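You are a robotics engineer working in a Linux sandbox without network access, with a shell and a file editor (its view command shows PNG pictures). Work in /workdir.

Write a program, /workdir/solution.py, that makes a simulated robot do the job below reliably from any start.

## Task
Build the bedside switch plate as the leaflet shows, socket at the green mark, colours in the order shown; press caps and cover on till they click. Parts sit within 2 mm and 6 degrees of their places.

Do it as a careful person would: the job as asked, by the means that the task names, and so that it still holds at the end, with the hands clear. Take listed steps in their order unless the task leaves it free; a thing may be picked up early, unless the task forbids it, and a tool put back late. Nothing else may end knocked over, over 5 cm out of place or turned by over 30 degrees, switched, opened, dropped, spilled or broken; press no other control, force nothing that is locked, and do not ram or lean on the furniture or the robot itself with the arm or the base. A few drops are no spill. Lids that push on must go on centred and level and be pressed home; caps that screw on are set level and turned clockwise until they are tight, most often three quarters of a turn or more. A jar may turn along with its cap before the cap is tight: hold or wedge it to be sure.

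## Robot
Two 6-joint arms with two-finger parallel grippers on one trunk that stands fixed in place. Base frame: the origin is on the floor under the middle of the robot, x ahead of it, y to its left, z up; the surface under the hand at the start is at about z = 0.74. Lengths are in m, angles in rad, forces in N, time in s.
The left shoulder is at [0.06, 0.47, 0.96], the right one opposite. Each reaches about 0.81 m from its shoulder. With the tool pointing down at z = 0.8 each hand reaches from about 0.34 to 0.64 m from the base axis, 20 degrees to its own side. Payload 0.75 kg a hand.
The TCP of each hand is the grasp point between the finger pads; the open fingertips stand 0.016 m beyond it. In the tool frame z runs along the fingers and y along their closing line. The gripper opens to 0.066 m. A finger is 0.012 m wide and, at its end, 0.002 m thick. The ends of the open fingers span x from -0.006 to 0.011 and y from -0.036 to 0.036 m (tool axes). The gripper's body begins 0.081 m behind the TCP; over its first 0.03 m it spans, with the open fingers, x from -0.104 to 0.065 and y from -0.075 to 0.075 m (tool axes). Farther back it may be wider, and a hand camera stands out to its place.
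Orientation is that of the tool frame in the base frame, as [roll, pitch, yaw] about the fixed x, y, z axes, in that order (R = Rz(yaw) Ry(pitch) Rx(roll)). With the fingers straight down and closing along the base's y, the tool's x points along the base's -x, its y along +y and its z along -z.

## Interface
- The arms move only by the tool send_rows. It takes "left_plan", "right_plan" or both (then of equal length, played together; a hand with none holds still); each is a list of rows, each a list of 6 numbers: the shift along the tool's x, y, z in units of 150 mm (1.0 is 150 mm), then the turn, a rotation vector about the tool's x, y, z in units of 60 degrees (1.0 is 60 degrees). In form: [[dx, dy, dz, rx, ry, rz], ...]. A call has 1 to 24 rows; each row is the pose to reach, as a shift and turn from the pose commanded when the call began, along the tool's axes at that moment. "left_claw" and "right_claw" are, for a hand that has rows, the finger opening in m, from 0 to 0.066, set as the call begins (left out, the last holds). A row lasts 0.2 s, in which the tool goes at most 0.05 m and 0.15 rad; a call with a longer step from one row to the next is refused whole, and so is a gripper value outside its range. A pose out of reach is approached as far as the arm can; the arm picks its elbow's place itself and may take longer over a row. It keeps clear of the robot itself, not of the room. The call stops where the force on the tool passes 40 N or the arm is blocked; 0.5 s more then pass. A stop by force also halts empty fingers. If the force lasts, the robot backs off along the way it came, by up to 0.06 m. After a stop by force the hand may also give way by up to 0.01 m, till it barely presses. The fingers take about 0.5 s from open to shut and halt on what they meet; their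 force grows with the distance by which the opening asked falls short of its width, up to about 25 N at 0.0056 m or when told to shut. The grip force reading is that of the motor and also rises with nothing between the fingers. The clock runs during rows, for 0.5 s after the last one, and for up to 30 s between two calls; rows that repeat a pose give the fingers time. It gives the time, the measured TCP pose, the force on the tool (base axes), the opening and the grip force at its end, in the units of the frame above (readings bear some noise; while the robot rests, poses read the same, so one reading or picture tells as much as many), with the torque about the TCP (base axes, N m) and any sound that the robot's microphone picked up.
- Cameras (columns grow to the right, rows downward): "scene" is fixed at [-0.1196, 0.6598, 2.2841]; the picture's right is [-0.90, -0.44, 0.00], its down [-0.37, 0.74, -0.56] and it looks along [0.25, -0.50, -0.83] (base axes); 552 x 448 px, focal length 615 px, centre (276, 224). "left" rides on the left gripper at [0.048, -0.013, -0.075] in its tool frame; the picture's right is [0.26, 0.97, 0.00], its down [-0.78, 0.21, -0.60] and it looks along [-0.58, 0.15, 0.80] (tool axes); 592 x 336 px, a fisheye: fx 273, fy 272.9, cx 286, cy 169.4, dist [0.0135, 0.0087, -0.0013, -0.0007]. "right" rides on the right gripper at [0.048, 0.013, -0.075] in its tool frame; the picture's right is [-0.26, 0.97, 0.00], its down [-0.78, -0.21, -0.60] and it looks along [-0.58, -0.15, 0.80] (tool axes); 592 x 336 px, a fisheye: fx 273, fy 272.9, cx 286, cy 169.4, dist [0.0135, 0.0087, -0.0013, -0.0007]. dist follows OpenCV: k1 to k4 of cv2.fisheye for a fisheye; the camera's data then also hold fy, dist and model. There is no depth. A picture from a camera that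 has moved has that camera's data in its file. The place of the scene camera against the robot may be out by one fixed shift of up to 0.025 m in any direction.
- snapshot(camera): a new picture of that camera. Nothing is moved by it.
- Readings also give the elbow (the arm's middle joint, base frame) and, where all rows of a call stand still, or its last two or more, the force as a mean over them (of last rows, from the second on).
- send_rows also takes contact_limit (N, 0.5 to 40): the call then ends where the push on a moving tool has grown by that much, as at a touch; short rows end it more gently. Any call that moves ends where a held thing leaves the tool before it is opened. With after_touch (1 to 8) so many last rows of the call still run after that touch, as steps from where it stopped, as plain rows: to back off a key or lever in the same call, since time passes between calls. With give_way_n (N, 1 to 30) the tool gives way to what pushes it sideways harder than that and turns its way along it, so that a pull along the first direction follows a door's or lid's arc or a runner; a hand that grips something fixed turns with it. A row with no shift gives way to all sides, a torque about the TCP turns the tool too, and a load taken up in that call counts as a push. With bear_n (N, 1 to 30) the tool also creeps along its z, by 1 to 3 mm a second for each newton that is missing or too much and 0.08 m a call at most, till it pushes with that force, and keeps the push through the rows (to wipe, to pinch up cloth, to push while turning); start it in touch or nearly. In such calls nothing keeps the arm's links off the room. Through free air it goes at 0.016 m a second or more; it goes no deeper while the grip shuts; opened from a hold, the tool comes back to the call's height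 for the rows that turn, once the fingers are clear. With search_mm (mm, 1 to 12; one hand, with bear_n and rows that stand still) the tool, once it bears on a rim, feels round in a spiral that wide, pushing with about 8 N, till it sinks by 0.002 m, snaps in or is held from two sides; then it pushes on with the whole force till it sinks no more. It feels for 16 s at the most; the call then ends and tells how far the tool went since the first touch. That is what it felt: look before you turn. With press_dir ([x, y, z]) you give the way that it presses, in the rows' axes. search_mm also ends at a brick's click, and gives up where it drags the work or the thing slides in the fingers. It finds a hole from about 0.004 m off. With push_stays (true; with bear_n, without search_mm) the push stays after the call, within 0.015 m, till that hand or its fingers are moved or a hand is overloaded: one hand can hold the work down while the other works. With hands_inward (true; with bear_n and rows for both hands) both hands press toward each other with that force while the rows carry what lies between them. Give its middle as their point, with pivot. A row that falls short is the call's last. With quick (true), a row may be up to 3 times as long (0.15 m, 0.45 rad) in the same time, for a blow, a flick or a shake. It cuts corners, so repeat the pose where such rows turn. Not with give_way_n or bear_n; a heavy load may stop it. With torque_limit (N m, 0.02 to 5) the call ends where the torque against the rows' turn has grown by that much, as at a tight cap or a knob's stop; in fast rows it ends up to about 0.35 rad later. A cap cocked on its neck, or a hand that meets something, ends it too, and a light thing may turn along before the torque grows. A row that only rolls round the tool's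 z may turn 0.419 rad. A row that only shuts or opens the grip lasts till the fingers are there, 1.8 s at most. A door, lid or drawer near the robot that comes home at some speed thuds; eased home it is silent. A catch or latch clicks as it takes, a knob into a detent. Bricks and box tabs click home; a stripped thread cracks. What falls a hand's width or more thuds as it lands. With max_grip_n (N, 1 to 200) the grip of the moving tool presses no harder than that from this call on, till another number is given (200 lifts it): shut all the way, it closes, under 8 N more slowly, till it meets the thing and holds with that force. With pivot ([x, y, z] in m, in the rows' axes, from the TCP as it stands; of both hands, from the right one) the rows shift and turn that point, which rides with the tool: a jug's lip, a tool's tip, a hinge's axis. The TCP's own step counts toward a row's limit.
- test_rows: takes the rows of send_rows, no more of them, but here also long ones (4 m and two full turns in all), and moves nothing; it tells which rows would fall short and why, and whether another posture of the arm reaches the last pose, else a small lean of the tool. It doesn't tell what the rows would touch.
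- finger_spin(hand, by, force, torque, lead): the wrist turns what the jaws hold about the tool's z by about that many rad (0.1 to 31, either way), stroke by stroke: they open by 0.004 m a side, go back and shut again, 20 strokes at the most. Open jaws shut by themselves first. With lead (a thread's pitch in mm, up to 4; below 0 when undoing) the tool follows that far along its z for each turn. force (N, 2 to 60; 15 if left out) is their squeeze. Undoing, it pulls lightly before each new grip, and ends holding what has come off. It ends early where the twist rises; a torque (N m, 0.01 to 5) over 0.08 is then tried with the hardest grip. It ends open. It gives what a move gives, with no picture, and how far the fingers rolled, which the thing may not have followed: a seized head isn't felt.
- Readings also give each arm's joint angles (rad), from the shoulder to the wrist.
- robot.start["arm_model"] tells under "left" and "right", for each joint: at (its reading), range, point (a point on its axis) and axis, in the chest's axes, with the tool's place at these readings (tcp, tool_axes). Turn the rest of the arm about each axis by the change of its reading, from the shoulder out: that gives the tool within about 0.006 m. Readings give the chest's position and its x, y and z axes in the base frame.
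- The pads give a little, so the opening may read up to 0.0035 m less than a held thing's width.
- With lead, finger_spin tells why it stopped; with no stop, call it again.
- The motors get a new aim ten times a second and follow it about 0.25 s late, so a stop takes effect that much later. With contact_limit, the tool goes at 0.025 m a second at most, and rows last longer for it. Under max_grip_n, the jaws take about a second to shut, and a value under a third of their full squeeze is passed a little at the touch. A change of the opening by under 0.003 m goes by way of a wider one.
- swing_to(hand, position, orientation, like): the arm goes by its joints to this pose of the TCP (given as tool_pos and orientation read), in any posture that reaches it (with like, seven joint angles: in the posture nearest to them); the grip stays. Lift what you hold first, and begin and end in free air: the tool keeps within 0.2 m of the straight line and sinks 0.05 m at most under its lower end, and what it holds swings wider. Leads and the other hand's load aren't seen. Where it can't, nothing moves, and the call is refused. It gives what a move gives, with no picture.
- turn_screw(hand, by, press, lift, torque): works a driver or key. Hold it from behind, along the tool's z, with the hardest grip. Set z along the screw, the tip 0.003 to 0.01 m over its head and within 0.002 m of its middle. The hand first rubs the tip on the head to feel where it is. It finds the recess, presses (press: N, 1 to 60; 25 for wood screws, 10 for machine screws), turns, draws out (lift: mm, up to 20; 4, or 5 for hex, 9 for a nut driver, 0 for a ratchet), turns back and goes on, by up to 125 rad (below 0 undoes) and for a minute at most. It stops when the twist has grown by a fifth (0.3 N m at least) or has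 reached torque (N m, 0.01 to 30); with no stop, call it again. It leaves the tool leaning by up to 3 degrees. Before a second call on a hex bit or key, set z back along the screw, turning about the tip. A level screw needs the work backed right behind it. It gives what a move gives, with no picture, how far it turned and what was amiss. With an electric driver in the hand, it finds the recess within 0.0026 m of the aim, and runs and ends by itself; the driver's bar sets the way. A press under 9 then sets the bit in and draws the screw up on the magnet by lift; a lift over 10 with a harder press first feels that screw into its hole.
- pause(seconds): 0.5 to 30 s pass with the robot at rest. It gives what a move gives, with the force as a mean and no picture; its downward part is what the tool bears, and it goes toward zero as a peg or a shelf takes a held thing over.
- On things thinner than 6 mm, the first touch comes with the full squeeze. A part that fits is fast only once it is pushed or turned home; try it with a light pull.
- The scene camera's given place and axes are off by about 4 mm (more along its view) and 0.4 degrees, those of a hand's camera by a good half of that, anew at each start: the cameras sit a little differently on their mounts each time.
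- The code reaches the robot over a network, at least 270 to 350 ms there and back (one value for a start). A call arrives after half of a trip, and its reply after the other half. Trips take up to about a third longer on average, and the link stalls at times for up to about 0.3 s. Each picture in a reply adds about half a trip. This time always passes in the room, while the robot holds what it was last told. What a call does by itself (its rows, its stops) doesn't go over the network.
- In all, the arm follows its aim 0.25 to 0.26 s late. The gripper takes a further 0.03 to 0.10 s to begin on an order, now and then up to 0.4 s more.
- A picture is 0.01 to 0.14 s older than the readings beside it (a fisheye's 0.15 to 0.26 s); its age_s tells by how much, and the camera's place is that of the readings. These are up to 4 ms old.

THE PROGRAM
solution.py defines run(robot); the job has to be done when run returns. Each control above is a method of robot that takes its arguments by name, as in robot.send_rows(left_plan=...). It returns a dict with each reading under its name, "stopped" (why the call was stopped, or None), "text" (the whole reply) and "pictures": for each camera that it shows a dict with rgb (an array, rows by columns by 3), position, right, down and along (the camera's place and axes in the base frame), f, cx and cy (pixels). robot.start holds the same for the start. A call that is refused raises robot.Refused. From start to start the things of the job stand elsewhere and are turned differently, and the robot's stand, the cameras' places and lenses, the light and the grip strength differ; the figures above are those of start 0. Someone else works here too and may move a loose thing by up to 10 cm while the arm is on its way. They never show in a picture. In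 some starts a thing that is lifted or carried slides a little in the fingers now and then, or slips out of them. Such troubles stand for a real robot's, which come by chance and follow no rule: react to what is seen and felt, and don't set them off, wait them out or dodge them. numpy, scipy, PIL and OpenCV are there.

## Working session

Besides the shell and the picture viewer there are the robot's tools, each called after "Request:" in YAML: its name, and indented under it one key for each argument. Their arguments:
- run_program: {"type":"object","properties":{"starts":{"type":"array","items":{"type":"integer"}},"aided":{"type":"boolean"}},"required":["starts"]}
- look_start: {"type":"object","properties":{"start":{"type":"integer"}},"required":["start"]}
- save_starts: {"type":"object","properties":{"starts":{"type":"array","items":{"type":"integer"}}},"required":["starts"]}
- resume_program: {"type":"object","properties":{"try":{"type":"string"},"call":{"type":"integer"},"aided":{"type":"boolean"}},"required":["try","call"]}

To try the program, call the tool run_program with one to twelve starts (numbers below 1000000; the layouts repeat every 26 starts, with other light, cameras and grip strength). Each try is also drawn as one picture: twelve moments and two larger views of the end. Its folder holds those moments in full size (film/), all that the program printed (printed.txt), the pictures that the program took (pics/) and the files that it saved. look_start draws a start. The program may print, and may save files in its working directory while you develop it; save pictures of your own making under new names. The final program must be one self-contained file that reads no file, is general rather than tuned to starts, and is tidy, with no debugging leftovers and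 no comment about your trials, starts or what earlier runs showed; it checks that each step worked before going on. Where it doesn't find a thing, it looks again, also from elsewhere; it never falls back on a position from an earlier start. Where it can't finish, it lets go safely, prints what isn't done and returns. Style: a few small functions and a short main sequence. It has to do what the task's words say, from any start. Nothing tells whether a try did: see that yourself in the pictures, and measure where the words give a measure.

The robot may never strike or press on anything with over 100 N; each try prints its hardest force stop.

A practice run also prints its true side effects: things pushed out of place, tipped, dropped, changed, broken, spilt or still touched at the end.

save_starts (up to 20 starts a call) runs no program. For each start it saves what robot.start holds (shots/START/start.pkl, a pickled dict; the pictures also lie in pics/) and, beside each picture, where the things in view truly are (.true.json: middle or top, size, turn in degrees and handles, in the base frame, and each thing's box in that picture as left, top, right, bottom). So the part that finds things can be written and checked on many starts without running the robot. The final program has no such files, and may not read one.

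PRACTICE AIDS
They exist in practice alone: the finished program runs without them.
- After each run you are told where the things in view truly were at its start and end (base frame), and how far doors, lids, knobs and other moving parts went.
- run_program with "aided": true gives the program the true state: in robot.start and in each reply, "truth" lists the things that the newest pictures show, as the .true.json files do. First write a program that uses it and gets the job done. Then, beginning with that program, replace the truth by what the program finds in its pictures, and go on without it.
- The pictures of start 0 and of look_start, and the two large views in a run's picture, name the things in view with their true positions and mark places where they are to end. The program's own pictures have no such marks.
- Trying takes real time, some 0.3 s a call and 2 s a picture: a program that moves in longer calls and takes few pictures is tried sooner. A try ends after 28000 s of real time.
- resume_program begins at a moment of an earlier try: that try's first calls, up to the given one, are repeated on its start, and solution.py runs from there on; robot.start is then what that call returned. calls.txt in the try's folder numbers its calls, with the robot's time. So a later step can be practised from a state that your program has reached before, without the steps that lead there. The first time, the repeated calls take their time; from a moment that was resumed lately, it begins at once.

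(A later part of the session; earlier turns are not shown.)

```bash
cd /workdir && cat dev/p1_base.py dev/p2_shapes.py dev/p3_view.py
```

```text
"""Builds the bedside switch plate: grid frame, modules, caps and cover.

Every thing is a wire model that is fitted to the edges in the hand cameras'
pictures. The back box is the landmark on which both arms calibrate themselves.
The right hand assembles; the left one brings it the modules it cannot reach.
"""
from dataclasses import dataclass
from functools import cached_property
from itertools import product

import cv2
import numpy as np
from scipy.spatial.transform import Rotation

MM, DEG = 1e-3, np.pi / 180
TABLE_Z = 0.74
inv, norm = np.linalg.inv, np.linalg.norm


class Trouble(Exception):
    """A step did not work out."""


# ---------------------------------------------------------------- poses (4 x 4)

def pose(position=(0, 0, 0), turn=(0, 0, 0)):
    result = np.eye(4)
    result[:3, :3] = Rotation.from_rotvec(turn).as_matrix()
    result[:3, 3] = position
    return result


def placed(position, axes):
    return pose(position, Rotation.from_matrix(np.transpose(axes)).as_rotvec())


def shift(x=0.0, y=0.0, z=0.0):
    """A translation given in millimetres."""
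    return pose(np.array([x, y, z]) * MM)


def raised(frame, millimetres):
    return shift(z=millimetres) @ frame


def spin(angle):
    return pose(turn=(0, 0, angle))


def yaw_of(frame):
    return np.arctan2(frame[1, 0], frame[0, 0])


def apply(frame, points):
    return points @ frame[:3, :3].T + frame[:3, 3]


def gap(start, end):
    """Shift and rotation vector, in base axes, that lead from one pose to another."""
    turn = Rotation.from_matrix(end[:3, :3] @ start[:3, :3].T).as_rotvec()
    return np.r_[end[:3, 3] - start[:3, 3], turn]


def times_near(frame, others):
    """How many of the other poses are much the same as this one."""
    return sum(norm(gap(frame, other) / np.repeat([0.018, 20 * DEG], 3)) < 1 for other in others)


def about(centre, twist):
    """The motion that turns about a point and then shifts."""
    return pose(centre + twist[:3], twist[3:]) @ pose(-centre)


def nudged(frame, twist):
    return about(frame[:3, 3], twist) @ frame


def between(start, end, step, turn_step):
    """Poses on the straight way to end, no farther apart than the given steps."""
    twist = gap(start, end)
    count = int(max(norm(twist[:3]) / step, norm(twist[3:]) / turn_step)) + 1
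    return [nudged(start, twist * i / count) for i in range(1, count + 1)]


def doubt(millimetres, degrees, axes=np.eye(4)):
    """Covariance of a pose, from its standard deviations along the given axes."""
    turn = np.kron(np.eye(2), axes[:3, :3])
    spread = np.r_[np.ones(3) * millimetres * MM, np.ones(3) * degrees * DEG]
    return turn @ np.diag(spread ** 2) @ turn.T


# ---------------------------------------------------------------- the parts
# Sizes are in mm. A part's origin is the middle of its underside; x runs along
# the row of modules, away from the socket, and y away from the green mark.

def block(half_x, half_y, bottom, top, x=0.0, y=0.0):
    return np.array([[x - half_x, x + half_x], [y - half_y, y + half_y], [bottom, top]])


def loop(corners):
    return list(zip(corners, np.roll(corners, -1, axis=0)))


def outline(solid, level=1):
    """The edges round a block's top (level 1) or underside (level 0)."""
    x, y, z = solid
    return loop([(x[i], y[j], z[level]) for i, j in ((0, 0), (1, 0), (1, 1), (0, 1))])


def wire(solid):
    low, high = outline(solid, 0), outline(solid, 1)
    return low + high + [(a[0], b[0]) for a, b in zip(low, high)]


def ring(x, y, z, radius):
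    return loop([(x + 1.08 * radius * np.cos(a), y + 1.08 * radius * np.sin(a), z)
                 for a in np.arange(8) * np.pi / 4])


class Shape:
    """Blocks that hide what lies behind them, and points along the edges that show."""

    def __init__(self, solids, lines, step=2.0):
        self.solids = np.array(solids).reshape(-1, 3, 2) * MM
        points, tangents = [], []
        for a, b in np.array(lines, float):
            count = max(1, round(norm(b - a) / step))
            points += [a + (b - a) * (i + 0.5) / count for i in range(count)]
            tangents += [(b - a) / norm(b - a)] * count
        self.points, self.tangents = np.array(points) * MM, np.array(tangents)
        self.half = self.solids[:, :2, 1].max(0, initial=0)
        self.height = self.solids[:, 2, 1].max(initial=0)


PITCH = 22.2
BOX_TOP, FRAME_TOP, FLANGE_FOOT, FLANGE_TOP, CAP_TOP, REST_TOP = 52.0, 5.0, 24.5, 26.5, 12.0, 12.0
GREEN_MARK = block(23.8, 7, 12, 14, -67.5, -53.6)


def box_shape():
    body, board = block(113.9, 39.1, 12, BOX_TOP), block(136, 62.1, 0, 12)
    lines = wire(body) + outline(board) + outline(GREEN_MARK) + outline(block(94.9, 36.3, 0, BOX_TOP))
    for x in (-126, 126):
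        lines += ring(x, -52.1, 13.4, 4.1) + ring(x, 52.1, 13.4, 4.1)
    return Shape([body, board], lines, 3.0)


def frame_shape():
    plate = block(115, 40, 0, FRAME_TOP)
    lines = outline(plate) + ring(-104, 0, FRAME_TOP, 2.5) + ring(104, 0, FRAME_TOP, 2.5)
    ribs = np.array([-4, -2, -1, 0, 1, 2, 3, 4]) * PITCH
    for a, b in zip(ribs, ribs[1:]):
        lines += outline(block((b - a) / 2 - 0.9, 20.5, 0, FRAME_TOP, (a + b) / 2))
    return Shape([plate], lines, 3.0)


def module_shape(extra):
    body = block(9.6 + extra, 19.8, 0.8, FLANGE_FOOT)
    flange = block(10.9 + extra, 22.05, FLANGE_FOOT, FLANGE_TOP)
    boss = block(6.9 + extra, 14.85, FLANGE_TOP, 34.2)
    return Shape([body, flange, boss], wire(body) + outline(flange) + wire(boss))


def cap_shape(extra, spots=()):
    body = block(10.4 + extra, 21.8, 0, CAP_TOP)
    marks = [line for x, y, radius in spots for line in ring(x, y, CAP_TOP, radius)]
    return Shape([body], wire(body) + marks)


def cover_shape():
    rails = [block(120, 10.8, 0, 10, 0, y) for y in (-34.2, 34.2)]
    ends = [block(15.3, 45, 0, 10, x) for x in (-104.7, 104.7)]
    return Shape(rails + ends, outline(block(120, 44.9, 0, 10)) + outline(block(89.7, 23.3, 0, 10)), 3.0)


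def sheet_shape():
    """The leaflet with its panels and its picture from above, from the middle of its foot."""
    sheet = block(212, 152, -2, 0, 0, 152)
    lines = outline(sheet) + outline(block(70.5, 33.5, 0, 0, 130.5, 44)) + outline(block(62.5, 24, 0, 0, 130.5, 44))
    lines += [((-203, y, 0), (203, y, 0)) for y in (97, 186)] + [((51, 8, 0), (51, 97, 0))]
    lines += [((x, low, 0), (x, 275, 0)) for x, low in ((-203, 8), (-101.5, 8), (0, 97), (101.5, 97), (203, 97))]
    return Shape([sheet], lines, 6.0)


def finger_corners(opening, side):
    """Corners of a finger's outline as its camera sees it, in tool axes (mm)."""
    corners = np.array([(-22.4, 5.55, -40), (-2.05, -0.05, 16.6), (7.55, -0.05, 16.6),
                        (7.55, 2.6, 16.6), (15.05, 18, -20)])
    return (corners + (0, opening / MM / 2, 0)) * (1, side, 1)


def fingers_shape(opening):
    fingers = [finger_corners(opening, side) for side in (-1, 1)]
    return Shape([], [corners[i:i + 2] for corners in fingers for i in (0, 1, 3)], 1.0)


BOX, FRAME, COVER, SHEET = box_shape(), frame_shape(), cover_shape(), sheet_shape()
SHEET_WITH_MARGIN = Shape([block(230, 170, -2, 18, 0, 152)], [])
REST = [(Shape([bar], wire(bar)), shift(x, 0, -REST_TOP))
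        for x, bar in ((-94, block(6, 50, 0, REST_TOP)), (0, block(94, 6, 0, REST_TOP)), (94, block(6, 50, 0, REST_TOP)))]


@dataclass(eq=False)
class Part:
    name: str
    shape: Shape
    seat: np.ndarray          # its place, from the box
    entry: float              # mm over its place where it meets what it fits on
    pinch: np.ndarray         # the block that the fingers grip
    tint: tuple = (1, 1, 1)   # its hue beside the table's
    dark: bool = False
    symbol: tuple = ()        # spots (x, y) on its top that stand out from it
    clicks: bool = False
    pose: np.ndarray = None
    stand: np.ndarray = None  # where it last stood on the table
    seated: bool = False
    mistaken: tuple = ()      # poses at which it was sought in vain
    tried: tuple = ()         # tool poses at which it was reached for

    @property
    def plate(self):
        return self.shape in (FRAME, COVER)


def module(name, slot, wide=0, **looks):
    extra = wide * PITCH / 2
    return Part(name, module_shape(extra), shift(slot * PITCH, 0, BOX_TOP + FRAME_TOP - FLANGE_FOOT),
                FLANGE_FOOT, block(7 + extra, 15, FLANGE_TOP + 0.5, 34), **looks)


def cap(name, slot, wide=0, rings=(), **looks):
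    extra, foot = wide * PITCH / 2, BOX_TOP + FRAME_TOP + FLANGE_TOP - FLANGE_FOOT
    return Part(name, cap_shape(extra, rings), shift(slot * PITCH, 0, foot),
                8, block(10.4 + extra, 21.8, 3, CAP_TOP), clicks=True, **looks)


def leaflet():
    """The parts in the order of the leaflet's steps."""
    black = dict(dark=True, symbol=((0, -4.6), (0, 4.6)), rings=((0, -4.6, 3), (0, 4.6, 3)))
    holes = [(x, y, radius + rim) for x, y, radius in ((0, 11.7, 3.4), (-10.6, -9.2, 2.3), (10.6, -9.2, 2.3))
             for rim in (0, 1.5)]
    return [
        Part("grid frame", FRAME, shift(z=BOX_TOP), 7, block(PITCH + 0.9, 20, -1, FRAME_TOP), (0.91, 0.94, 1)),
        module("socket module", -3, wide=1, dark=True),
        *[module("switch module", slot - 1.5, tint=(1, 0.95, 0.77)) for slot in range(5)],
        module("lamp module", 3.5, tint=(1, 0.77, 0.1)),
        cap("socket face", -3, wide=1, dark=True, rings=holes),
        cap("red rocker", -1.5, tint=(1, 0.2, 0.1), rings=((0, 0, 4.3), (0, 0, 6.6))),
        cap("black rocker", -0.5, **black),
        cap("white rocker", 0.5, tint=(1, 0.98, 0.88), symbol=((0, 0),), rings=((0, 0, 2.3),)),
        cap("blue rocker", 1.5, tint=(0.14, 0.51, 1)),
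        cap("black rocker", 2.5, **black),
        cap("orange lens", 3.5, tint=(1, 0.51, 0.05)),
        Part("cover plate", COVER, shift(z=BOX_TOP + FRAME_TOP), 14, block(20, 10.8, 5, 10, 0, -34.2),
             dark=True, clicks=True),
    ]

# ---------------------------------------------------------------- seeing

def hidden(points, eye, shape, frame, margin):
    """Which points have a solid of the shape, grown by the margin, before them."""
    back = inv(frame)
    start = apply(back, points)[:, None]
    way = apply(back, eye) - start + 1e-12
    low = (shape.solids[:, :, 0] - margin - start) / way
    high = (shape.solids[:, :, 1] + margin - start) / way
    return (np.minimum(low, high).max(2).clip(0) < np.maximum(low, high).min(2)).any(1)


class View:
    """One picture of a hand camera, with the camera's pose."""

    def __init__(self, picture, camera):
        self.camera = camera
        self.image = cv2.GaussianBlur(picture["rgb"].astype(np.float32), (0, 0), 0.7)
        self.focal = np.array([picture["f"], picture["fy"]])
        self.centre = np.array([picture["cx"], picture["cy"]]) - 0.5
        self.lens = np.r_[picture["dist"][::-1], 1.0]
        self.free = np.zeros(self.image.shape[:2], np.float32)
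        cv2.circle(self.free, tuple(self.centre.astype(int)), int(1.07 * picture["f"]), 1, -1)
        self.free[:3] = self.free[-3:] = self.free[:, :3] = self.free[:, -3:] = 0

    def project(self, points):
        local = apply(inv(self.camera), points)
        radius = norm(local[..., :2], axis=-1, keepdims=True) + 1e-12
        angle = np.minimum(np.arctan2(radius, local[..., 2:]), 1.7)
        bent = angle * np.polyval(self.lens, angle ** 2)
        return self.centre + self.focal * local[..., :2] * bent / radius

    @staticmethod
    def sample(image, pixels, how=cv2.INTER_CUBIC):
        grid = pixels.astype(np.float32).reshape(len(pixels), -1, 2)
        values = cv2.remap(image, grid, None, how, borderMode=cv2.BORDER_REPLICATE)
        return values.reshape(pixels.shape[:-1] + image.shape[2:])

    def shows(self, points):
        return self.sample(self.free, self.project(points), cv2.INTER_NEAREST) > 0

    def mask_fingers(self, tool, opening):
        for side in (-1, 1):
            outward = np.array([0, opening / MM / 2, 0])
            root = (np.array([(-33, 8, -70), (-25, 38, -70), (19, 27, -40)]) + outward) * (1, side, 1)
            knuckle = np.array([(x, y, z) for y in (13, 40) for x, z in
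                                ((-30, -75), (14, -36), (22, -38), (27, -45), (26, -56), (5, -72))])
            for corners in (np.vstack([finger_corners(opening, side), root]),
                            (knuckle + outward) * (1, side, 1)):
                cloud = np.linspace(corners[:, None], corners[None], 5).reshape(-1, 3)
                hull = cv2.convexHull(self.project(apply(tool, cloud * MM)).round().astype(np.int32))
                cv2.fillConvexPoly(self.free, hull, 0)
                cv2.polylines(self.free, [hull], True, 0, 5)

    def visible(self, things, blockers=()):
        """Edge points and directions of the (shape, pose) pairs that nothing hides."""
        points = np.vstack([apply(frame, shape.points) for shape, frame in things])
        tangents = np.vstack([shape.tangents @ frame[:3, :3].T for shape, frame in things])
        seen = self.shows(points)
        for group, margin in ((things, -0.1 * MM), (blockers, 1.5 * MM)):
            for shape, frame in group:
                seen[seen] = ~hidden(points[seen], self.camera[:3, 3], shape, frame, margin)
        return points[seen], tangents[seen]

    def edges_across(self, pixels, alongs, normals, reach):
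        """For every half pixel along each normal: the nearest edge's offset and weight."""
        steps = np.arange(-reach - 1, reach + 1.25, 0.5)
        line = pixels[:, None] + steps[:, None] * normals[:, None]
        profile = np.mean([self.sample(self.image, line + aside * alongs[:, None]) for aside in range(-2, 3)], axis=0)
        slope = norm(profile[:, 2:] - profile[:, :-2], axis=2)
        before, here, after = slope[:, :-2], slope[:, 1:-1], slope[:, 2:]
        contrast = here / (0.38 * profile[:, 2:-2].mean(2) + 22)
        peak = (here > before) & (here >= after) & (contrast > 0.025)
        offset = steps[2:-2] + 0.25 * np.clip((before - after) / (before - 2 * here + after - 1e-6), -1, 1)
        weight = peak * contrast ** 2 / (contrast ** 2 + 0.06 ** 2)
        index = np.arange(peak.shape[1])
        below = np.maximum.accumulate(np.where(peak, index, -999), axis=1)
        above = np.minimum.accumulate(np.where(peak, index, 999)[:, ::-1], axis=1)[:, ::-1]
        nearest = np.where(index - below < above - index, below, above).clip(0, index[-1])
        return np.take_along_axis(offset, nearest, 1), np.take_along_axis(weight, nearest, 1)

    def align(self, things, centre, covariance, blockers=(), starts=80):
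        """The motion about centre that lays the things' edges on the picture's.

        Returns it as a twist, with the share of edges that match and the
        information matrix of the fit.
        """
        twist, prior = np.zeros(6), inv(covariance)
        scatter = np.random.default_rng(0).normal(size=(starts, 6)) @ np.linalg.cholesky(covariance).T
        scatter[0] = 0
        for guesses, widths in ((scatter, (4, 3, 2, 1.5, 1, 1, 0.7)),
                                (scatter[:starts // 4 + 1] * 0.2, (2, 1.5, 1, 0.7, 0.7)),
                                (scatter[:1] * 0, (0.7, 0.7, 0.7))):
            motion = about(centre, twist)
            points, tangents = self.visible([(shape, motion @ frame) for shape, frame in things], blockers)
            if len(points) < 20:
                return np.zeros(6), 0.0, np.zeros((6, 6))
            pixels = self.project(points)
            flow = np.stack([self.project(points + d * 1e-5) - pixels for d in np.eye(3)], 2) / 1e-5
            alongs = np.einsum("nij,nj->ni", flow, tangents) * MM
            normals = alongs[:, ::-1] * (1, -1) / norm(alongs, axis=1, keepdims=True)
            push = np.einsum("ni,nij->nj", normals, flow)
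            jacobian = np.hstack([push, np.cross(points - centre - twist[:3], push)])
            squares = (jacobian[:, :, None] * jacobian[:, None]).reshape(-1, 36)
            reach = int(min(60, np.abs(guesses @ jacobian.T).max() + 5))
            offsets, weights = self.edges_across(pixels, alongs, normals, reach)
            rows = np.arange(len(points))
            for width in widths:
                moved = guesses @ jacobian.T
                columns = (2 * (moved + reach)).round().astype(int).clip(0, 4 * reach)
                miss = offsets[rows, columns] - moved
                trust = weights[rows, columns] * np.exp(-0.5 * (miss / width) ** 2)
                information = (trust @ squares).reshape(-1, 6, 6)
                pull = (trust * miss) @ jacobian - (twist + guesses) @ prior
                guesses = guesses + np.linalg.solve(information + prior, pull[..., None])[..., 0]
            total = twist + guesses
            best = np.argmax(trust.sum(1) - 0.5 * ((total @ prior) * total).sum(1))
            twist = total[best]
        return twist, trust[best].mean(), information[best]

    def fit(self, shape, frame, covariance, blockers=(), centre=None, starts=80):
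        """A thing's pose, refined from a guess, and how well it matches."""
        centre = frame[:3, 3] if centre is None else centre
        twist, match, _ = self.align([(shape, frame)], centre, covariance, blockers, starts)
        return about(centre, twist) @ frame, match

    @cached_property
    def white(self):
        """The colour of the lit table."""
        pixels = self.image[::4, ::4][self.free[::4, ::4] > 0]
        order = np.argsort(pixels.sum(1))
        return pixels[order[int(0.7 * len(order)):int(0.9 * len(order))]].mean(0)

    def colours(self, points):
        """The colours at those points that the picture shows, beside the table's."""
        return (self.sample(self.image, self.project(points))[self.shows(points)] + 4) / (self.white + 4)

    def candidates(self, shape, foot, count):
        """Likely poses of a shape that stands level at a height, best first."""
        cell = (3 if shape.half[0] > 0.05 else 1.5) * MM
        span, middle = np.arange(-120, 120) * cell, self.camera[:3, 3] + 0.12 * self.camera[:3, 2]
        ground = np.dstack(np.meshgrid(middle[0] + span, middle[1] + span))
        level = (np.abs(shape.tangents[:, 2]) < 0.1) & (shape.points[:, 2] > 0.75 * shape.points[:, 2].max())
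        size = int(norm(shape.points[level, :2], axis=1).max() / cell) + 2
        layers = {}
        for height in np.unique(shape.points[level, 2]):
            plane = np.dstack([ground, np.full(ground.shape[:2], foot + height)])
            flat = self.sample(self.image, self.project(plane))
            dy, dx = np.gradient(flat, axis=(0, 1)) / (0.25 * flat.mean(2, keepdims=True) + 55)
            grain = ((dx + 1j * dy) ** 2).sum(2)
            grain *= self.shows(plane) / (np.abs(grain) + 0.06 ** 2)
            layers[height] = [cv2.GaussianBlur(part.astype(np.float32), (0, 0), 0.8)
                              for part in (grain.real, grain.imag)]
        yaws = np.arange(-np.pi, 0, 2.2 / size)
        scores = np.zeros((len(yaws),) + ground.shape[:2], np.float32)
        for score, yaw in zip(scores, yaws):
            for height, layer in layers.items():
                chosen = level & (shape.points[:, 2] == height)
                x, y, _ = (apply(spin(yaw), shape.points[chosen]) / cell).round().astype(int).T + size
                expected = -(apply(spin(yaw), shape.tangents[chosen]) @ (1, 1j, 0)) ** 2
                for part, values in zip(layer, (expected.real, expected.imag)):
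                    kernel = np.zeros((2 * size + 1,) * 2, np.float32)
                    np.add.at(kernel, (y, x), values / level.sum())
                    score += cv2.filter2D(part, -1, kernel, borderType=cv2.BORDER_CONSTANT)
        top = scores.max(0)
        peaks = np.argwhere((top == cv2.dilate(top, np.ones((9, 9)))) & (top > 0.08))
        peaks = sorted(map(tuple, peaks), key=lambda at: -top[at])[:count]
        return [pose((*ground[at], foot), (0, 0, yaws[scores[:, at[0], at[1]].argmax()])) for at in peaks]
```

```bash
cd /workdir && cat dev/p4_arm.py dev/p5_find.py
```

```text
# ---------------------------------------------------------------- the arms

JOINTS = [0, 1, 3, 4, 5, 6]                      # the third reading is no joint
STRETCHED = 0.35                                 # the elbow is never straighter than this
TIPS = shift(2.7, 0, 16.6)                       # between the fingertips, from the TCP
LEAD = np.array([[-2.5, -38, -13, -3, -4, -4],    # how far a joint's aim has to be ahead of it,
                 [2.5, -2, 2, 3, 4, 4]]) / 1000  # going down and going up


def grip(x, y, z, yaw=0.0, lean=0.0):
    """The tool's pose with its fingertips at a point (mm), coming from above."""
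    return shift(x, y, z) @ spin(yaw) @ pose(turn=(np.pi, 0, 0)) @ pose(turn=(0, -lean, 0)) @ inv(TIPS)


def hand_points(opening):
    """Points on the outside of the hand, in tool axes: fingers, rail, cameras and wrist."""
    reach = opening / 2
    rims = [(-2, 7.5, reach + 3, 16), (-5, 9, reach + 7, 6), (-15, 15, reach + 18, -20), (-27, 27, reach + 40, -45),
            (-30, 30, 75, -81), (45, 65, 28, -62), (-104, -65, 25, -81), (-104, 45, 35, -130), (-40, 40, 40, -200)]
    return np.array([(x, y, z) for back, front, wide, z in rims
                     for x in np.linspace(back, front, 2 + int(front - back) // 30) for y in (-wide, wide)]) * MM


class Chain:
    """An arm's kinematics."""

    def __init__(self, model, chest):
        self.zero, self.limits, pivots, axes = (np.array(model[key])[JOINTS]
                                                for key in ("at", "range", "point", "axis"))
        self.pivots, self.axes = pivots + chest, axes / norm(axes, axis=1, keepdims=True)
        self.home = placed(np.add(model["tcp"], chest), model["tool_axes"])

    def forward(self, joints):
        """The tool's pose and its Jacobian."""
        link, pivots, axes = np.eye(4), [], []
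        turns = Rotation.from_rotvec(self.axes * (joints - self.zero)[:, None]).as_matrix()
        for pivot, axis, turn in zip(self.pivots, self.axes, turns):
            pivots.append(apply(link, pivot))
            axes.append(link[:3, :3] @ axis)
            link[:3, 3], link[:3, :3] = apply(link, pivot - turn @ pivot), link[:3, :3] @ turn
        tool = link @ self.home
        return tool, np.hstack([np.cross(axes, tool[:3, 3] - pivots), axes]).T

    def solve(self, target, joints):
        """Joint angles near the given ones for a pose, or None."""
        weights = np.repeat([1, 0.2], 3)
        for _ in range(30):
            tool, jacobian = self.forward(joints)
            miss, slope = gap(tool, target) * weights, jacobian.T * weights
            if norm(miss) < 2e-6:
                inside = np.abs(joints - self.limits.mean(1)) < np.ptp(self.limits, axis=1) / 2 - 0.005
                return joints if inside.all() else None
            joints = joints + np.linalg.solve(slope @ slope.T + 0.3 * (miss @ miss) * np.eye(6), slope @ miss)
            joints[2] = max(joints[2], STRETCHED)
        return None


class Arm:
    """An arm that makes up for its joints' friction and for the errors of its readings."""

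    def __init__(self, robot, side):
        self.robot, self.side = robot, side
        self.chain = Chain(robot.start["arm_model"][side], robot.start["chest position"])
        self.error = np.zeros(9)                 # of the six joints and of the shoulder's place
        self.spread = np.diag([0.04, 0.015, 0.015, 0.04, 0.04, 0.03, 0.02, 0.01, 0.006]) ** 2
        self.lead = LEAD.copy()
        self.mounts, self.mount, self.aim = [], None, None
        self.load, self.held = None, None        # the part in hand, and its pose from the tool
        self.popped = False                      # whether something was heard to come loose
        self.read(robot.start)

    def read(self, reply):
        self.reply, self.opening = reply, reply[f"{self.side}_opening"]
        self.clicked = "snap" in reply["text"]
        self.popped |= "pop" in reply["text"]
        turn = Rotation.from_euler("xyz", reply[f"{self.side}_orientation"])
        self.reading = pose(reply[f"{self.side}_tool_pos"], turn.as_rotvec())
        coarse = np.array(reply[f"{self.side}_joint angles"])[JOINTS]
        exact = self.chain.solve(self.reading, coarse)
        self.joints = coarse if exact is None else exact

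    @property
    def tool(self):
        return pose(self.error[6:]) @ self.chain.forward(self.joints + self.error[:6])[0]

    def joints_for(self, target, near=None):
        near = self.joints * (1, 1, 1, 0, 1, 0) if near is None else near
        joints = self.chain.solve(pose(-self.error[6:]) @ target, near + self.error[:6])
        return None if joints is None else joints - self.error[:6]

    def slack(self, *targets):
        """How far the joints keep from the ends of their ways at these poses; 0 out of reach."""
        least = np.inf
        for target in targets:
            joints = self.joints_for(target)
            if joints is None:
                return 0
            least = min(least, joints[2] - STRETCHED, 2 * joints[4] - 0.4, 5 * np.abs(self.chain.limits.T - joints).min())
        return least

    def drawn_in(self, target):
        """The pose, brought as far toward the shoulder as the arm needs."""
        inward = np.r_[(self.chain.pivots[1] - target[:3, 3])[:2], 0, 0, 0, 0]
        nearer = (nudged(target, inward * share) for share in np.arange(0, 0.2, 0.01))
        return next((at for at in nearer if self.slack(at) > 0.05), target)

    def route(self, start, end):
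        """Poses on a straight line, turned so that the wrist's joints move evenly; none out of reach."""
        first, last = self.joints_for(start, self.joints), self.joints_for(end)
        if first is None or last is None:
            return []
        count = int(max(norm(gap(start, end)[:3]) / 0.028, np.abs(last - first).max() / 0.11)) + 2
        way = []
        for joints, place in zip(np.linspace(first, last, count) + self.error[:6],
                                 np.linspace(start[:3, 3], end[:3, 3], count) - self.error[6:]):
            for _ in range(5):
                tool, jacobian = self.chain.forward(joints)
                joints[:3] += np.linalg.solve(jacobian[:3, :3], place - tool[:3, 3]).clip(-0.3, 0.3)
                joints[2] = max(joints[2], STRETCHED + 0.03)
            way.append(pose(self.error[6:]) @ tool)
        return way

    def anchor(self):
        """Make the commanded pose a known one; for free air only."""
        aim = self.chain.forward(self.joints + self.lead.mean(0))[0]
        self.read(self.robot.swing_to(
            hand=self.side, position=aim[:3, 3].tolist(), like=list(self.reply[f"{self.side}_joint angles"]),
            orientation=Rotation.from_matrix(aim[:3, :3]).as_euler("xyz").tolist()))
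        self.aim = aim

    def send(self, aims, opening=None):
        """Command these poses in turn; raises Trouble where the robot stops short."""
        ways = zip([self.aim] + aims, aims)
        aims = [aim for start, end in ways for aim in between(start, end, 0.048, 0.145)]
        for first in range(0, len(aims), 24):
            batch = aims[first:first + 24]
            rows = [gap(np.eye(4), inv(self.aim) @ aim) / np.repeat([0.15, 60 * DEG], 3) for aim in batch]
            order = {f"{self.side}_plan": np.array(rows).tolist()}
            if opening is not None and not first:
                order[f"{self.side}_claw"] = opening
            self.read(self.robot.send_rows(**order))
            self.aim = batch[-1]
            if self.reply["stopped"] or "out of reach" in self.reply["text"]:
                self.aim = self.reading
                raise Trouble(f"the {self.side} arm stopped: {self.reply['stopped'] or 'out of reach'}")

    def fingers(self, millimetres):
        self.send([self.aim] * 3, millimetres * MM)

    def move(self, *targets, step=0.03, opening=None, free=True):
        """Go straight through the poses, each joint led by what its friction takes."""
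        joints, aims, sense = self.joints, [], np.zeros(6)
        ways = zip((self.tool,) + targets, targets)
        way = [at for start, end in ways for at in between(start, end, step, 4 * step)]
        last = gap(way[-1], ([self.tool] + way)[-2])
        if norm(last[:3]) > 0.006:
            way[-1:] = [nudged(way[-1], last * rest) for rest in (0.4, 0.1, 0)]
        for target in way:
            ahead = self.joints_for(target, joints)
            if ahead is None:
                raise Trouble(f"out of the {self.side} arm's reach")
            sense = np.clip(sense + (ahead - joints) / 0.001, -1, 1)
            joints = ahead
            lead = self.lead.mean(0) + sense * (self.lead[1] - self.lead[0]) / 2
            aims.append(self.chain.forward(joints + lead)[0])
        self.send(aims + aims[-1:], None if opening is None else opening * MM)
        if free:
            self.lead += [sense == -1, sense == 1] * np.clip(0.6 * (joints - self.joints), -0.008, 0.008)

    def look(self, landmarks=(), blockers=()):
        """A new view; the landmarks in it correct the arm's idea of where it is."""
        reply = self.robot.snapshot(camera=self.side)
        picture = reply["pictures"][self.side]
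        self.popped |= "pop" in reply["text"]
        told = inv(self.reading) @ placed(picture["position"], [picture[key] for key in ("right", "down", "along")])
        view = View(picture, told)
        if self.opening > 0.035 and len(self.mounts) < 12:
            fingers, match = view.fit(fingers_shape(self.opening), np.eye(4),
                                      doubt((1.2, 1.2, 3), 0.15, told), centre=told[:3, 3])
            if match > 0.6:
                self.mounts.append(gap(told, inv(fingers) @ told))
        self.mount = nudged(told, np.median(self.mounts or [np.zeros(6)], axis=0))
        view.camera = self.tool @ self.mount
        view.mask_fingers(self.tool, self.opening)
        if landmarks:
            self.calibrate(view, landmarks, blockers)
        return view

    def calibrate(self, view, landmarks, blockers=(), seen=None):
        """One step of a Kalman filter on the errors of the readings.

        With seen, the first landmark is taken to appear at that pose.
        """
        self.spread += np.diag(np.repeat([0.001, 0.002, 0.0004], 3)) ** 2
        effect = np.hstack([self.chain.forward(self.joints + self.error[:6])[1], np.eye(6, 3)])
        link, tool = self.spread @ effect.T, self.tool
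        if seen is None:
            twist, match, information = view.align(landmarks, tool[:3, 3], effect @ link, blockers)
            noise = 20 * inv(information + np.eye(6)) + doubt(0.3, 0.1)
        else:
            twist, match, noise = -gap(tool, landmarks[0][1] @ inv(seen) @ tool), 1, doubt(5, 1.5)
        if match > 0.45:
            self.error -= link @ np.linalg.solve(effect @ link, twist)
            self.spread -= link @ inv(effect @ link + noise) @ link.T
            self.spread = (self.spread + self.spread.T) / 2
            view.camera = self.tool @ self.mount
        return match


# ---------------------------------------------------------------- finding things

def likeness(view, part, frame):
    """How much the hue, shade and symbol at a pose are the part's, from 0 to 1."""
    middle = np.array([0, 0, part.shape.height / 2])
    inside = view.colours(apply(frame, middle + 0.8 * (part.shape.points - middle)))
    if part.shape is FRAME or len(inside) < 20:
        return 1
    least_glare = np.argsort(inside.min(1))[len(inside) // 6:len(inside) // 3]
    body = inside[least_glare].mean(0)
    shade = body.max()
    hue = np.abs(body / shade - part.tint).max() * min(1, shade / 0.4)
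    faults = [hue / 0.42, (shade - 0.17) / 0.27] if part.dark else [hue / 0.29, (0.3 - shade) / 0.19]
    if part.symbol:
        spots = view.colours(apply(frame, np.array([(x * MM, y * MM, part.shape.height) for x, y in part.symbol])))
        faults += list(1 - np.abs(np.log(spots.sum(1) / body.sum())) / 0.8)
    return np.exp(-np.sum(np.clip(faults, 0, None) ** 4))


def judge(views, part, frame):
    """How much better the part matches at a place than beside it in the nearest views, and its pose."""
    points = apply(frame, part.shape.points)
    views = [view for view in views if view.shows(points).mean() > (0.5 if part.plate else 0.75)]
    views, scores = sorted(views, key=lambda view: norm(gap(view.camera, frame)[:3]))[:4], []
    narrow, wide = doubt((1.3, 1.3, 0.7), (0.3, 0.3, 1)), doubt((2.5, 2.5, 0.7), (0.3, 0.3, 4))
    for view in views:
        fitted, match = view.fit(part.shape, frame, narrow if scores else wide, starts=30)
        frame = frame if scores else fitted
        scores.append(match * likeness(view, part, fitted))
        if scores[0] < 0.1:
            break
    score = sum(scores) / max(1.5, len(scores) + 0.2)
    if score < 0.38:
        return 0, frame
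    clutter = [view.fit(part.shape, frame @ shift(x, y), narrow, starts=10)[1]
               for view in views[:2] for x, y in ((22, 0), (-22, 0), (0, 22), (0, -22))]
    return score - 0.7 * np.mean(clutter), frame


def sightings(views, part):
    """Where the views show a thing like the part: scores and poses."""
    guesses = []
    for view in views:
        for guess in view.candidates(part.shape, TABLE_Z + part.plate * REST_TOP * MM, 4 if part.plate else 20):
            if not any(norm(gap(guess, other) * (1, 1, 1, 0, 0, 0.015)) < 0.004 for other in guesses):
                guesses.append(guess)
    return [found for found in (judge(views, part, guess) for guess in guesses) if found[0] > 0.19]


def clearance(points, things):
    """How far the points keep from the things, each taken as a block down to the table."""
    least = np.full(points.shape[:-1], np.inf)
    for shape, frame in things:
        local = apply(inv(frame), points)
        beside = (np.abs(local[..., :2]) - shape.half).max(-1)
        least = np.minimum(least, np.maximum(beside, local[..., 2] - shape.height))
    return least.min(-1)


def box_in(view):
    """The pose that fits the back box with its green mark best, and how well."""
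    best = None, 0
    for seen in view.candidates(BOX, TABLE_Z, 4):
        for wide in (14, 5):
            fits = [view.fit(BOX, seen @ shift(x, y), doubt(0.7 * wide, 3), starts=150)
                    for x in (-wide, 0, wide) for y in (-wide, 0, wide)]
            seen, match = max(fits, key=lambda fit: fit[1] * (fit[0][2, 2] > np.cos(9 * DEG)))
        marks = view.colours(apply(seen, np.linspace(*GREEN_MARK.T, 9) * MM))
        if match > best[1] and any(green > 1.05 * max(red, blue) for red, green, blue in marks):
            best = seen, match
    return best


def find_box(arm, stations):
    """Where the arm sees the back box, and the view."""
    for station in stations:
        arm.move(station, step=0.04, opening=66)
        view = arm.look()
        seen, match = box_in(view)
        if match > 0.65:
            return seen, view
    raise Trouble(f"the {arm.side} hand does not see the back box")


def find_sheet(views, box):
    """The leaflet that leans somewhere behind the box, as a list of obstacles."""
    best, most = [], 0.4
    for x in range(-160, 161, 16):
        guesses = [box @ shift(x, y) @ spin(yaw) @ pose(turn=(62 * DEG, 0, 0))
                   for y in range(90, 180, 17) for yaw in (-0.15, -0.05, 0.05, 0.15)]
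        frame, _ = max((views[0].fit(SHEET, guess, doubt((7, 7, 0.5), (0.2, 0.4, 2.5)), [(BOX, box)])
                        for guess in guesses), key=lambda fit: fit[1])
        match = np.mean([view.fit(SHEET, frame, doubt((4, 4, 1), (0.2, 0.5, 1)), [(BOX, box)])[1] for view in views])
        if match > most:
            best, most = [(SHEET_WITH_MARGIN, frame)], match
    return best
```

```bash
cd /workdir && sed -n 1,420p dev/p6_job.py
```

```text
# ---------------------------------------------------------------- the job

WORK_HALF_WIDTH = 0.42   # the hands keep within this of the box, along the row
AWAY = -np.pi / 2        # the grip's yaw at which the hand's camera looks away from the robot


class Bench:
    """The two arms, the box and what is known of the parts."""

    def __init__(self, robot):
        self.left, self.right = Arm(robot, "left"), Arm(robot, "right")
        self.parts, self.box = leaflet(), None
        self.fixed = []                          # shapes and poses of the box, the leaflet and the rests
        self.busy = None                         # the arm that moved last
        self.troubles = Trouble, robot.Refused

    def landmarks(self):
        frame = self.parts[0]
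        return [(BOX, self.box)] + [(FRAME, frame.pose)] * frame.seated

    def things(self, but=None):
        return [(part.shape, part.pose) for part in self.parts if part.pose is not None and part is not but]

    def room(self, points, but=None):
        """How far the points keep from all things and from the work area's ends."""
        ends = WORK_HALF_WIDTH - np.abs(apply(inv(self.box), points)[..., 0]).max(-1)
        return clearance(points, self.things(but) + self.fixed), ends

    def vacant(self, part, frame):
        """Whether no other thing stands where the part would at this pose."""
        return self.room(apply(raised(frame, 4), part.shape.points * (0.7, 0.7, 0)), part)[0] > 0

    def look(self, arm):
        if arm.load:
            arm.load.pose = arm.tool @ arm.held
        frame = self.parts[0]
        return arm.look(self.landmarks(), self.things(but=frame if frame.seated else None))

    def detour(self, arm, target, points, height, depth):
        """A way with the hand's points above a height, and across no farther back than depth (mm)."""
        ends = [arm.drawn_in(raised(at, max(0, height - (apply(at, points)[:, 2].min() - TABLE_Z) / MM)))
                for at in (arm.tool, target)]
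        beyond = [apply(inv(self.box), at[:3, 3])[1] - depth * MM for at in ends]
        corners = ends[:1] + [pose(-by * self.box[:3, 1]) @ at for at, by in zip(ends, beyond) if by > 0] + ends[1:]
        legs = [arm.route(start, end) for start, end in zip(corners, corners[1:])]
        return sum(legs, []) if all(legs) else []

    def travel(self, arm, target, opening=None):
        """Go to a pose over all that stands between, and round the leaflet."""
        self.busy, points = arm, hand_points(opening or arm.opening / MM)
        if arm.load:
            points = np.vstack([points, apply(arm.held, arm.load.shape.points)])
        best, most = None, -np.inf
        for height, depth in product(range(45, 130, 7), (1000, 50, 0)):
            way = self.detour(arm, target, points, height, depth)
            swept = [apply(at, points) for a, b in zip(way, way[1:]) for at in between(a, b, 0.008, 0.1)]
            room = self.room(np.vstack(swept), arm.load)[0] if way else -np.inf
            if room > most + MM:
                best, most = way, room
            if most > 0.012:
                break
        if best is None:
            raise Trouble(f"the {arm.side} arm finds no way")
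        arm.move(*best, target, opening=opening, step=0.03 if arm.load else 0.04)

    def park(self, arm):
        place = (-410, -240, 170) if arm is self.left else (210, -110, 120)
        target = self.box @ grip(*place, AWAY if arm is self.left else -0.5)
        if norm(gap(arm.tool, target)[:3]) > 0.03:
            self.travel(arm, target, 66)

    def make_way(self, arm, place):
        """Park the other arm if it is near a place that this one goes to."""
        other = self.left if arm is self.right else self.right
        if other is self.left or norm(gap(other.tool, place)[:2]) < 0.4:
            self.park(other)


def calibrate(bench):
    """Find the box, which sets the frame for all else, and adjust both arms to it."""
    left, right = bench.left, bench.right
    left.anchor()
    right.anchor()
    left.move(grip(280, 180, 960, np.pi), step=0.04)
    seen, view = find_box(right, [grip(x, y, 970, np.pi) for x, y in ((432, -190), (400, -160), (480, -240), (380, -280))])
    level = about(right.tool[:3, 3] + (0, 0, 0.2), np.r_[0, 0, 0, np.cross(seen[:3, 2], (0, 0, 1))]) @ seen
    bench.box = pose((*level[:2, 3], TABLE_Z), (0, 0, yaw_of(level)))
    right.calibrate(view, bench.landmarks(), seen=seen)
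    right.calibrate(view, bench.landmarks())
    views = [view]
    for station in (grip(-150, -110, 165, AWAY), grip(0, -60, 120, AWAY), grip(190, -100, 165, AWAY), grip(90, 0, 110)):
        right.move(right.drawn_in(bench.box @ station), step=0.04)
        views.append(bench.look(right))
    bench.fixed = [(BOX, bench.box)] + find_sheet(views, bench.box)
    bench.park(right)
    seen, view = find_box(left, [grip(x, y, 950, 150 * DEG, lean * DEG)
                                 for x, y, lean in ((395, -40, 20), (385, -70, 30), (440, -30, 30))])
    left.calibrate(view, bench.landmarks(), seen=seen)
    left.calibrate(view, bench.landmarks())
    left.move(grip(400, 40, 860, 110 * DEG, 10 * DEG), step=0.04)
    bench.look(left)


def survey(bench, arm, parts, columns=(220, 310), rows=(-260, -180, -100, -20, 55)):
    """Look over an arm's side of the table and note where these parts stand."""
    side, views = -1 if arm is bench.left else 1, []
    for x, y in [(x, y) for row, y in enumerate(rows) for x in columns[::(-1) ** row]]:
        stations = [bench.box @ grip(side * x, y, 165, AWAY, lean * DEG) for lean in range(15 * (y > 0), 50, 5)]
        station = next((at for at in stations if arm.slack(at) > 0.15), None)
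        if station is not None and bench.room(apply(station, hand_points(66)))[0] > 0.012:
            bench.make_way(arm, station)
            bench.travel(arm, station, 66)
            views.append(bench.look(arm))
    found = [(score + 0.1 * (part.shape.half[0] > 0.02) - 0.15 * times_near(at, part.mistaken), at, name)
             for name, part in {part.name: part for part in parts}.items() for score, at in sightings(views, part)]
    for _, at, name in sorted(found, key=lambda sighting: -sighting[0]):
        part = next((part for part in parts if part.name == name and part.pose is None), None)
        if part and bench.vacant(part, at):
            if part.plate and part.stand is None:
                bench.fixed += [(bar, at @ under) for bar, under in REST]
            part.pose = part.stand = at


def search(bench, part):
    """Look for a part whose place is not known, on its own side of the table first."""
    for grid in ((), ((110, 265), (-280, -215, -150, -85, -20, 45))):
        for arm in (bench.right, bench.left) if part.clicks else (bench.left, bench.right):
            survey(bench, arm, [part], *grid)
            if part.pose is not None:
                return
    raise Trouble("it is nowhere to be seen")


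def hold_on(pinch, yaw, lean):
    """The tool's pose on a block, and the width between the fingers."""
    x, y, z = pinch
    width = np.ptp(y) * abs(np.cos(yaw)) + np.ptp(x) * abs(np.sin(yaw))
    return grip(x.mean(), y.mean(), z[0] + 4.8 * abs(np.sin(lean)), yaw, lean), width


def best_hold(bench, part, pinch, arms, yaws, leans, goal, squeeze=np.inf):
    """The arm and hold that take the part to a goal most upright and with most room.

    Holds that have been tried count as worse; those that lack more room than squeeze are left out.
    """
    options = []
    for yaw in yaws:
        for lean in np.array(leans) * DEG:
            hold, width = hold_on(pinch, yaw, lean)
            points = np.vstack([apply(at @ hold, hand_points(width + 9)) for at in (part.pose, goal)]
                               + [apply(part.pose @ hold @ shift(z=-55), hand_points(66))])
            things, ends = bench.room(points[points[:, 2] > TABLE_Z + 0.08 * part.plate], part)
            cost = abs(lean) + 0.1 * abs(yaw) + 2 * abs(np.sin(2 * yaw)) + 0.4 * times_near(part.pose @ hold, part.tried)
            cost += 60 * max(0, 0.008 - things) + 20 * max(0, -ends)
            options += [(cost, arm, hold, width) for arm in arms if min(things, ends / 5) > -squeeze]
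    least, best = np.inf, None
    for cost, arm, hold, width in sorted(options, key=lambda option: option[0]):
        if cost < least:
            slack = arm.slack(*(near for at in (part.pose @ hold, goal @ hold)
                                for near in (at, raised(at, 45), at @ shift(z=-55))))
            cost += 1.5 * max(0, 0.5 - slack)
            if slack > 0.08 and cost < least:
                least, best = cost, (arm, hold, width)
    return best


def locate(bench, arm, part, spread):
    """Refine a loose part's pose from close by, and make sure that it is that part."""
    def fit(at, wide):
        return view.fit(part.shape, at, doubt((wide, wide, 0.8), (0.3, 0.3, wide)), bench.things(but=part), starts=150)

    view, expected = bench.look(arm), part.pose
    frame, match = fit(expected, spread)
    if spread > 2:
        fits = [fit(at, spread) for at in view.candidates(part.shape, expected[2, 3], 8)
                if norm(gap(at, expected)[:3]) < 2 * part.shape.half.max() and bench.vacant(part, at)]
        frame, _ = max(fits + [(frame, match)], key=lambda fit: fit[1] - 0.1 * abs(gap(expected, fit[0])[5]))
        fits = [fit(frame @ spin(quarter * np.pi / 2), 1.5) for quarter in range(4)]
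        frame, match = max(fits, key=lambda fit: fit[1] - 0.025 * abs(gap(bench.box, fit[0])[5]))
    part.pose = frame if match > 0.42 and likeness(view, part, frame) > 0.2 else None
    if part.pose is None or not times_near(frame, [expected]):
        part.mistaken += (expected,)
        raise Trouble("it is not where it was seen")


def track(bench, arm):
    """See how the part lies in the hand now; tells whether it was seen there."""
    if arm.opening < 4 * MM:
        raise Trouble("it slipped out of the fingers")
    view, tips = bench.look(arm), (arm.tool @ TIPS)[:3, 3]
    steady, slid = (view.fit(arm.load.shape, arm.tool @ arm.held, doubt(*spread, arm.tool), centre=tips)
                    for spread in (((0.7, 0.3, 1.5), (0.4, 1.5, 0.4)), ((2, 0.5, 3), (1, 5, 1))))
    frame, match = slid if slid[1] > steady[1] + 0.05 else steady
    if match > 0.35:
        arm.held = inv(arm.tool) @ frame
    return match > 0.35


def reach_for(bench, part, arm, hold, width):
    """Bring the open fingers round the part, looking at it twice on the way."""
    bench.make_way(arm, part.pose)
    bench.travel(arm, part.pose @ hold @ shift(z=-55), 66)
    part.tried += (part.pose @ hold,)
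    roomy = bench.room(apply(part.pose @ hold, hand_points(width + 18)), part)[0] > 0.006 and part.shape is not FRAME
    for back, spread in ((20, 5), (0, 1.5)):
        locate(bench, arm, part, spread)
        target = part.pose @ hold @ shift(z=-back)
        arm.move(target, opening=min(66, width + (18 if roomy else 9)), step=0.012, free=back > 0)
        if gap(target, arm.tool)[2] > (11 if back else 5) * MM:
            raise Trouble("the hand is blocked")


def pick(bench, part, arm, hold, width):
    reach_for(bench, part, arm, hold, width)
    arm.fingers(0)
    if not 0.7 * width - 2 < arm.opening / MM < width + 1.5:
        raise Trouble("the fingers did not close on it")
    arm.load = part
    arm.held = nudged(inv(hold), gap(inv(hold), inv(arm.tool) @ part.pose) * (1, 0, 1, 0, 1, 0))
    if part.pose[2, 3] < TABLE_Z + 0.02:
        part.stand = part.pose
    arm.move(raised(arm.tool, 12), step=0.012)
    if not track(bench, arm):
        raise Trouble("it is not seen in the hand")


def let_go(arm, by=9):
    """Take the strain off the held part, open the fingers a little and rise."""
    arm.move(arm.tool, free=False)
    arm.load.pose, arm.load = arm.tool @ arm.held, None
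    arm.fingers(min(66, arm.opening / MM + by))
    arm.move(raised(arm.tool, 12), raised(arm.tool, 12) @ shift(z=-20), step=0.012)


def set_down(bench, arm, spot):
    part = arm.load
    bench.travel(arm, raised(spot @ inv(arm.held), 12))
    track(bench, arm)
    arm.move(raised(spot @ inv(arm.held), -3), step=0.004, free=False)
    let_go(arm)
    part.pose = spot


def free_spot(bench, part, arm, reach):
    """A clear place near the part, no farther than reach from an arm's shoulder."""
    x, y = np.meshgrid(np.arange(-340, 340, 8), np.arange(-190, 120, 8))
    spots = apply(bench.box, np.c_[x.ravel(), y.ravel(), np.zeros(x.size)] * MM)
    hold, width = hold_on(part.pinch, 0, 0)
    footprint = part.shape.points[::3] * (1, 1, 0) - (0, 0, 0.02)
    needed = np.vstack([footprint, apply(hold, hand_points(width))]) @ bench.box[:3, :3].T
    room = bench.room(spots[:, None] + needed, part)[0]
    stretch = norm((spots - arm.chain.pivots[1])[:, :2], axis=1)
    cost = norm(spots - part.pose[:3, 3], axis=1) + 20 * (0.022 - room).clip(0) + 20 * (stretch - reach).clip(0)
    return pose(spots[cost.argmin()], (0, 0, yaw_of(bench.box)))


def bring_near(bench, part):
    """Move a part that the right hand cannot take upright toward where it can."""
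    height = part.shape.height / MM
    pinch = block(*part.shape.half / MM, max(3, height - 15), height)
    for toward in ((bench.right, 0.555), (bench.left, 0.58), (bench.left, 0.65), (bench.right, 0.65)):
        spot = free_spot(bench, part, *toward)
        plan = best_hold(bench, part, pinch, (bench.left, bench.right), np.arange(-11, 13) * 15 * DEG, range(0, 65, 5), spot)
        if plan:
            break
    else:
        part.pose, part.mistaken = None, part.mistaken + (part.pose,)
        raise Trouble("no hand reaches it")
    pick(bench, part, *plan)
    set_down(bench, plan[0], spot)


def fetch(bench, part):
    """Get the part into the right hand."""
    if part.pose is None:
        search(bench, part)
    movable = not part.plate and part.pose[2, 3] < TABLE_Z + 0.02
    for squeeze in (0.002, 0.01, np.inf):
        plan = best_hold(bench, part, part.pinch, [bench.right], [AWAY if part.shape is FRAME else 0],
                         range(-24, 13, 4) if movable else [0], bench.box @ part.seat, squeeze if movable else np.inf)
        if plan:
            return pick(bench, part, *plan)
        bring_near(bench, part)
    raise Trouble("the right hand does not reach it")


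def insert(bench, part):
    """Lower the held part onto what it fits, trying again where it stands on a rim."""
    arm, seat = bench.right, bench.box @ part.seat
    bench.travel(arm, raised(seat @ inv(arm.held), part.entry + 24))
    track(bench, arm)
    for attempt in range(10):
        aside = 0.4 * np.sqrt(max(0, attempt - 1))
        mouth = seat @ shift(aside * np.cos(2.4 * attempt), aside * np.sin(2.4 * attempt), part.entry)
        for height in (12, 4):
            arm.move(raised(mouth @ inv(arm.held), height), step=0.004)
            track(bench, arm)
        depth = np.clip((inv(arm.held) @ TIPS)[2, 3] / MM - 1, 3, 6.5) if part.shape is COVER else 6.5
        arm.move(raised(mouth @ inv(arm.held), -depth), step=0.003, free=False)
        if gap(mouth, arm.tool @ arm.held)[2] < -0.45 * depth * MM:
            return
    raise Trouble("it does not go in")


def press_home(bench, part):
    """Push the held part down; the joints give, so a deeper aim presses harder."""
    arm = bench.right
    home = raised(arm.tool, gap(arm.tool @ arm.held, bench.box @ part.seat)[2] / MM)
    for depth in (5, 9, 13):
        if not arm.clicked:
            arm.move(raised(home, -depth), step=0.005, free=False)
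        if arm.clicked or not part.clicks:
            return
    raise Trouble("it did not click")


def check_seated(bench, part):
    """Look whether a part that has been let go sits in its place."""
    arm, seat = bench.right, bench.box @ part.seat
    arm.fingers(66)
    view = bench.look(arm)
    frame, match = view.fit(part.shape, seat, doubt((1, 1, 2), 1.5), [] if part.plate else bench.landmarks())
    miss = gap(seat, frame)
    if match < 0.45 or norm(miss[:3]) > 4 * MM or norm(miss[3:]) > 5 * DEG:
        raise Trouble("it does not sit in its place")


def press_on(bench, part, along=0):
    """Press a part in its place down with the fingertips; tells whether it clicked."""
    arm = bench.right
    tops = [bench.box @ part.seat @ grip(along, 0, part.shape.height / MM, 0, lean * DEG) for lean in (0, 6, 12)]
    top = next((at for at in tops if arm.slack(at) > 0.45), tops[-1])
    arm.move(raised(top, 22), opening=62 if part.plate else 14)
    for depth in (9, 14):
        arm.move(raised(top, -depth), step=0.004, free=False)
        clicked = arm.clicked
        if clicked:
            break
    arm.move(raised(top, 24), step=0.012)
    return clicked


def press_cover(bench, cover):
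    """Let the cover go with the fingertips clear of the caps, and press on its rails."""
    arm = bench.right
    for _ in range(3):
        over_caps = (inv(bench.box @ cover.seat) @ arm.tool @ TIPS)[2, 3] / MM - cover.entry
        if over_caps < 1.5:
            arm.move(raised(arm.tool, 2.5 - over_caps))
    let_go(arm, 5)
    if not any(press_on(bench, cover, along) for along in (0, -70, 70, 0)):
        raise Trouble("it did not click")


def fit_part(bench, part):
    arm = bench.right
    fetch(bench, part)
    insert(bench, part)
    if part.shape is COVER:
        press_cover(bench, part)
    else:
        press_home(bench, part)
        let_go(arm)
    if not part.clicks:
        check_seated(bench, part)
    part.pose, part.seated = bench.box @ part.seat, True


def press_loosened(bench):
    """If something was heard to come loose, press all that clicks once more."""
    if bench.right.popped:
        bench.right.popped = False
        for part in bench.parts:
            if part.clicks and part.seated:
                press_on(bench, part)


def recover(bench):
    """Get the busy arm free and its hand empty; what it holds goes back where it stood."""
    arm = bench.busy
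    if arm.load and arm.opening < 4 * MM:
        arm.load.pose, arm.load = None, None
    if not arm.load:
        arm.fingers(min(66, arm.opening / MM + 9))
    arm.lead = LEAD.copy()
    arm.move(arm.drawn_in(raised(arm.tool, 35 * (arm.tool[2, 3] < TABLE_Z + 0.13))), step=0.012, free=False)
    arm.anchor()
    if arm.load:
        set_down(bench, arm, arm.load.stand)


def persist(bench, step, *arguments):
    """Do a step, starting it afresh a few times where it goes wrong."""
    for attempt in range(7):
        try:
            if attempt:
                recover(bench)
            return step(bench, *arguments)
        except bench.troubles as trouble:
            last = trouble
    raise last


def withdraw(bench):
    """Empty the hands and take them away from the work."""
    if bench.busy.load:
        recover(bench)
    for arm in (bench.busy, bench.left, bench.right):
        bench.park(arm)
    bench.right.move(raised(bench.right.tool, 70))


def run(robot):
    bench = Bench(robot)
    try:
        calibrate(bench)
        persist(bench, survey, bench.left, [part for part in bench.parts if not part.clicks])
        persist(bench, survey, bench.right, [part for part in bench.parts if part.clicks])
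        for part in bench.parts:
```

```bash
cd /workdir && sed -n 421,900p dev/p6_job.py
```

```text
            persist(bench, fit_part, part)
            persist(bench, press_loosened)
    except bench.troubles as trouble:
        print(f"Not fitted: {', '.join(part.name for part in bench.parts if not part.seated)} ({trouble}).")
    try:
        if bench.busy:
            persist(bench, withdraw)
    except bench.troubles as trouble:
        print(f"The hands are not clear ({trouble}).")
```

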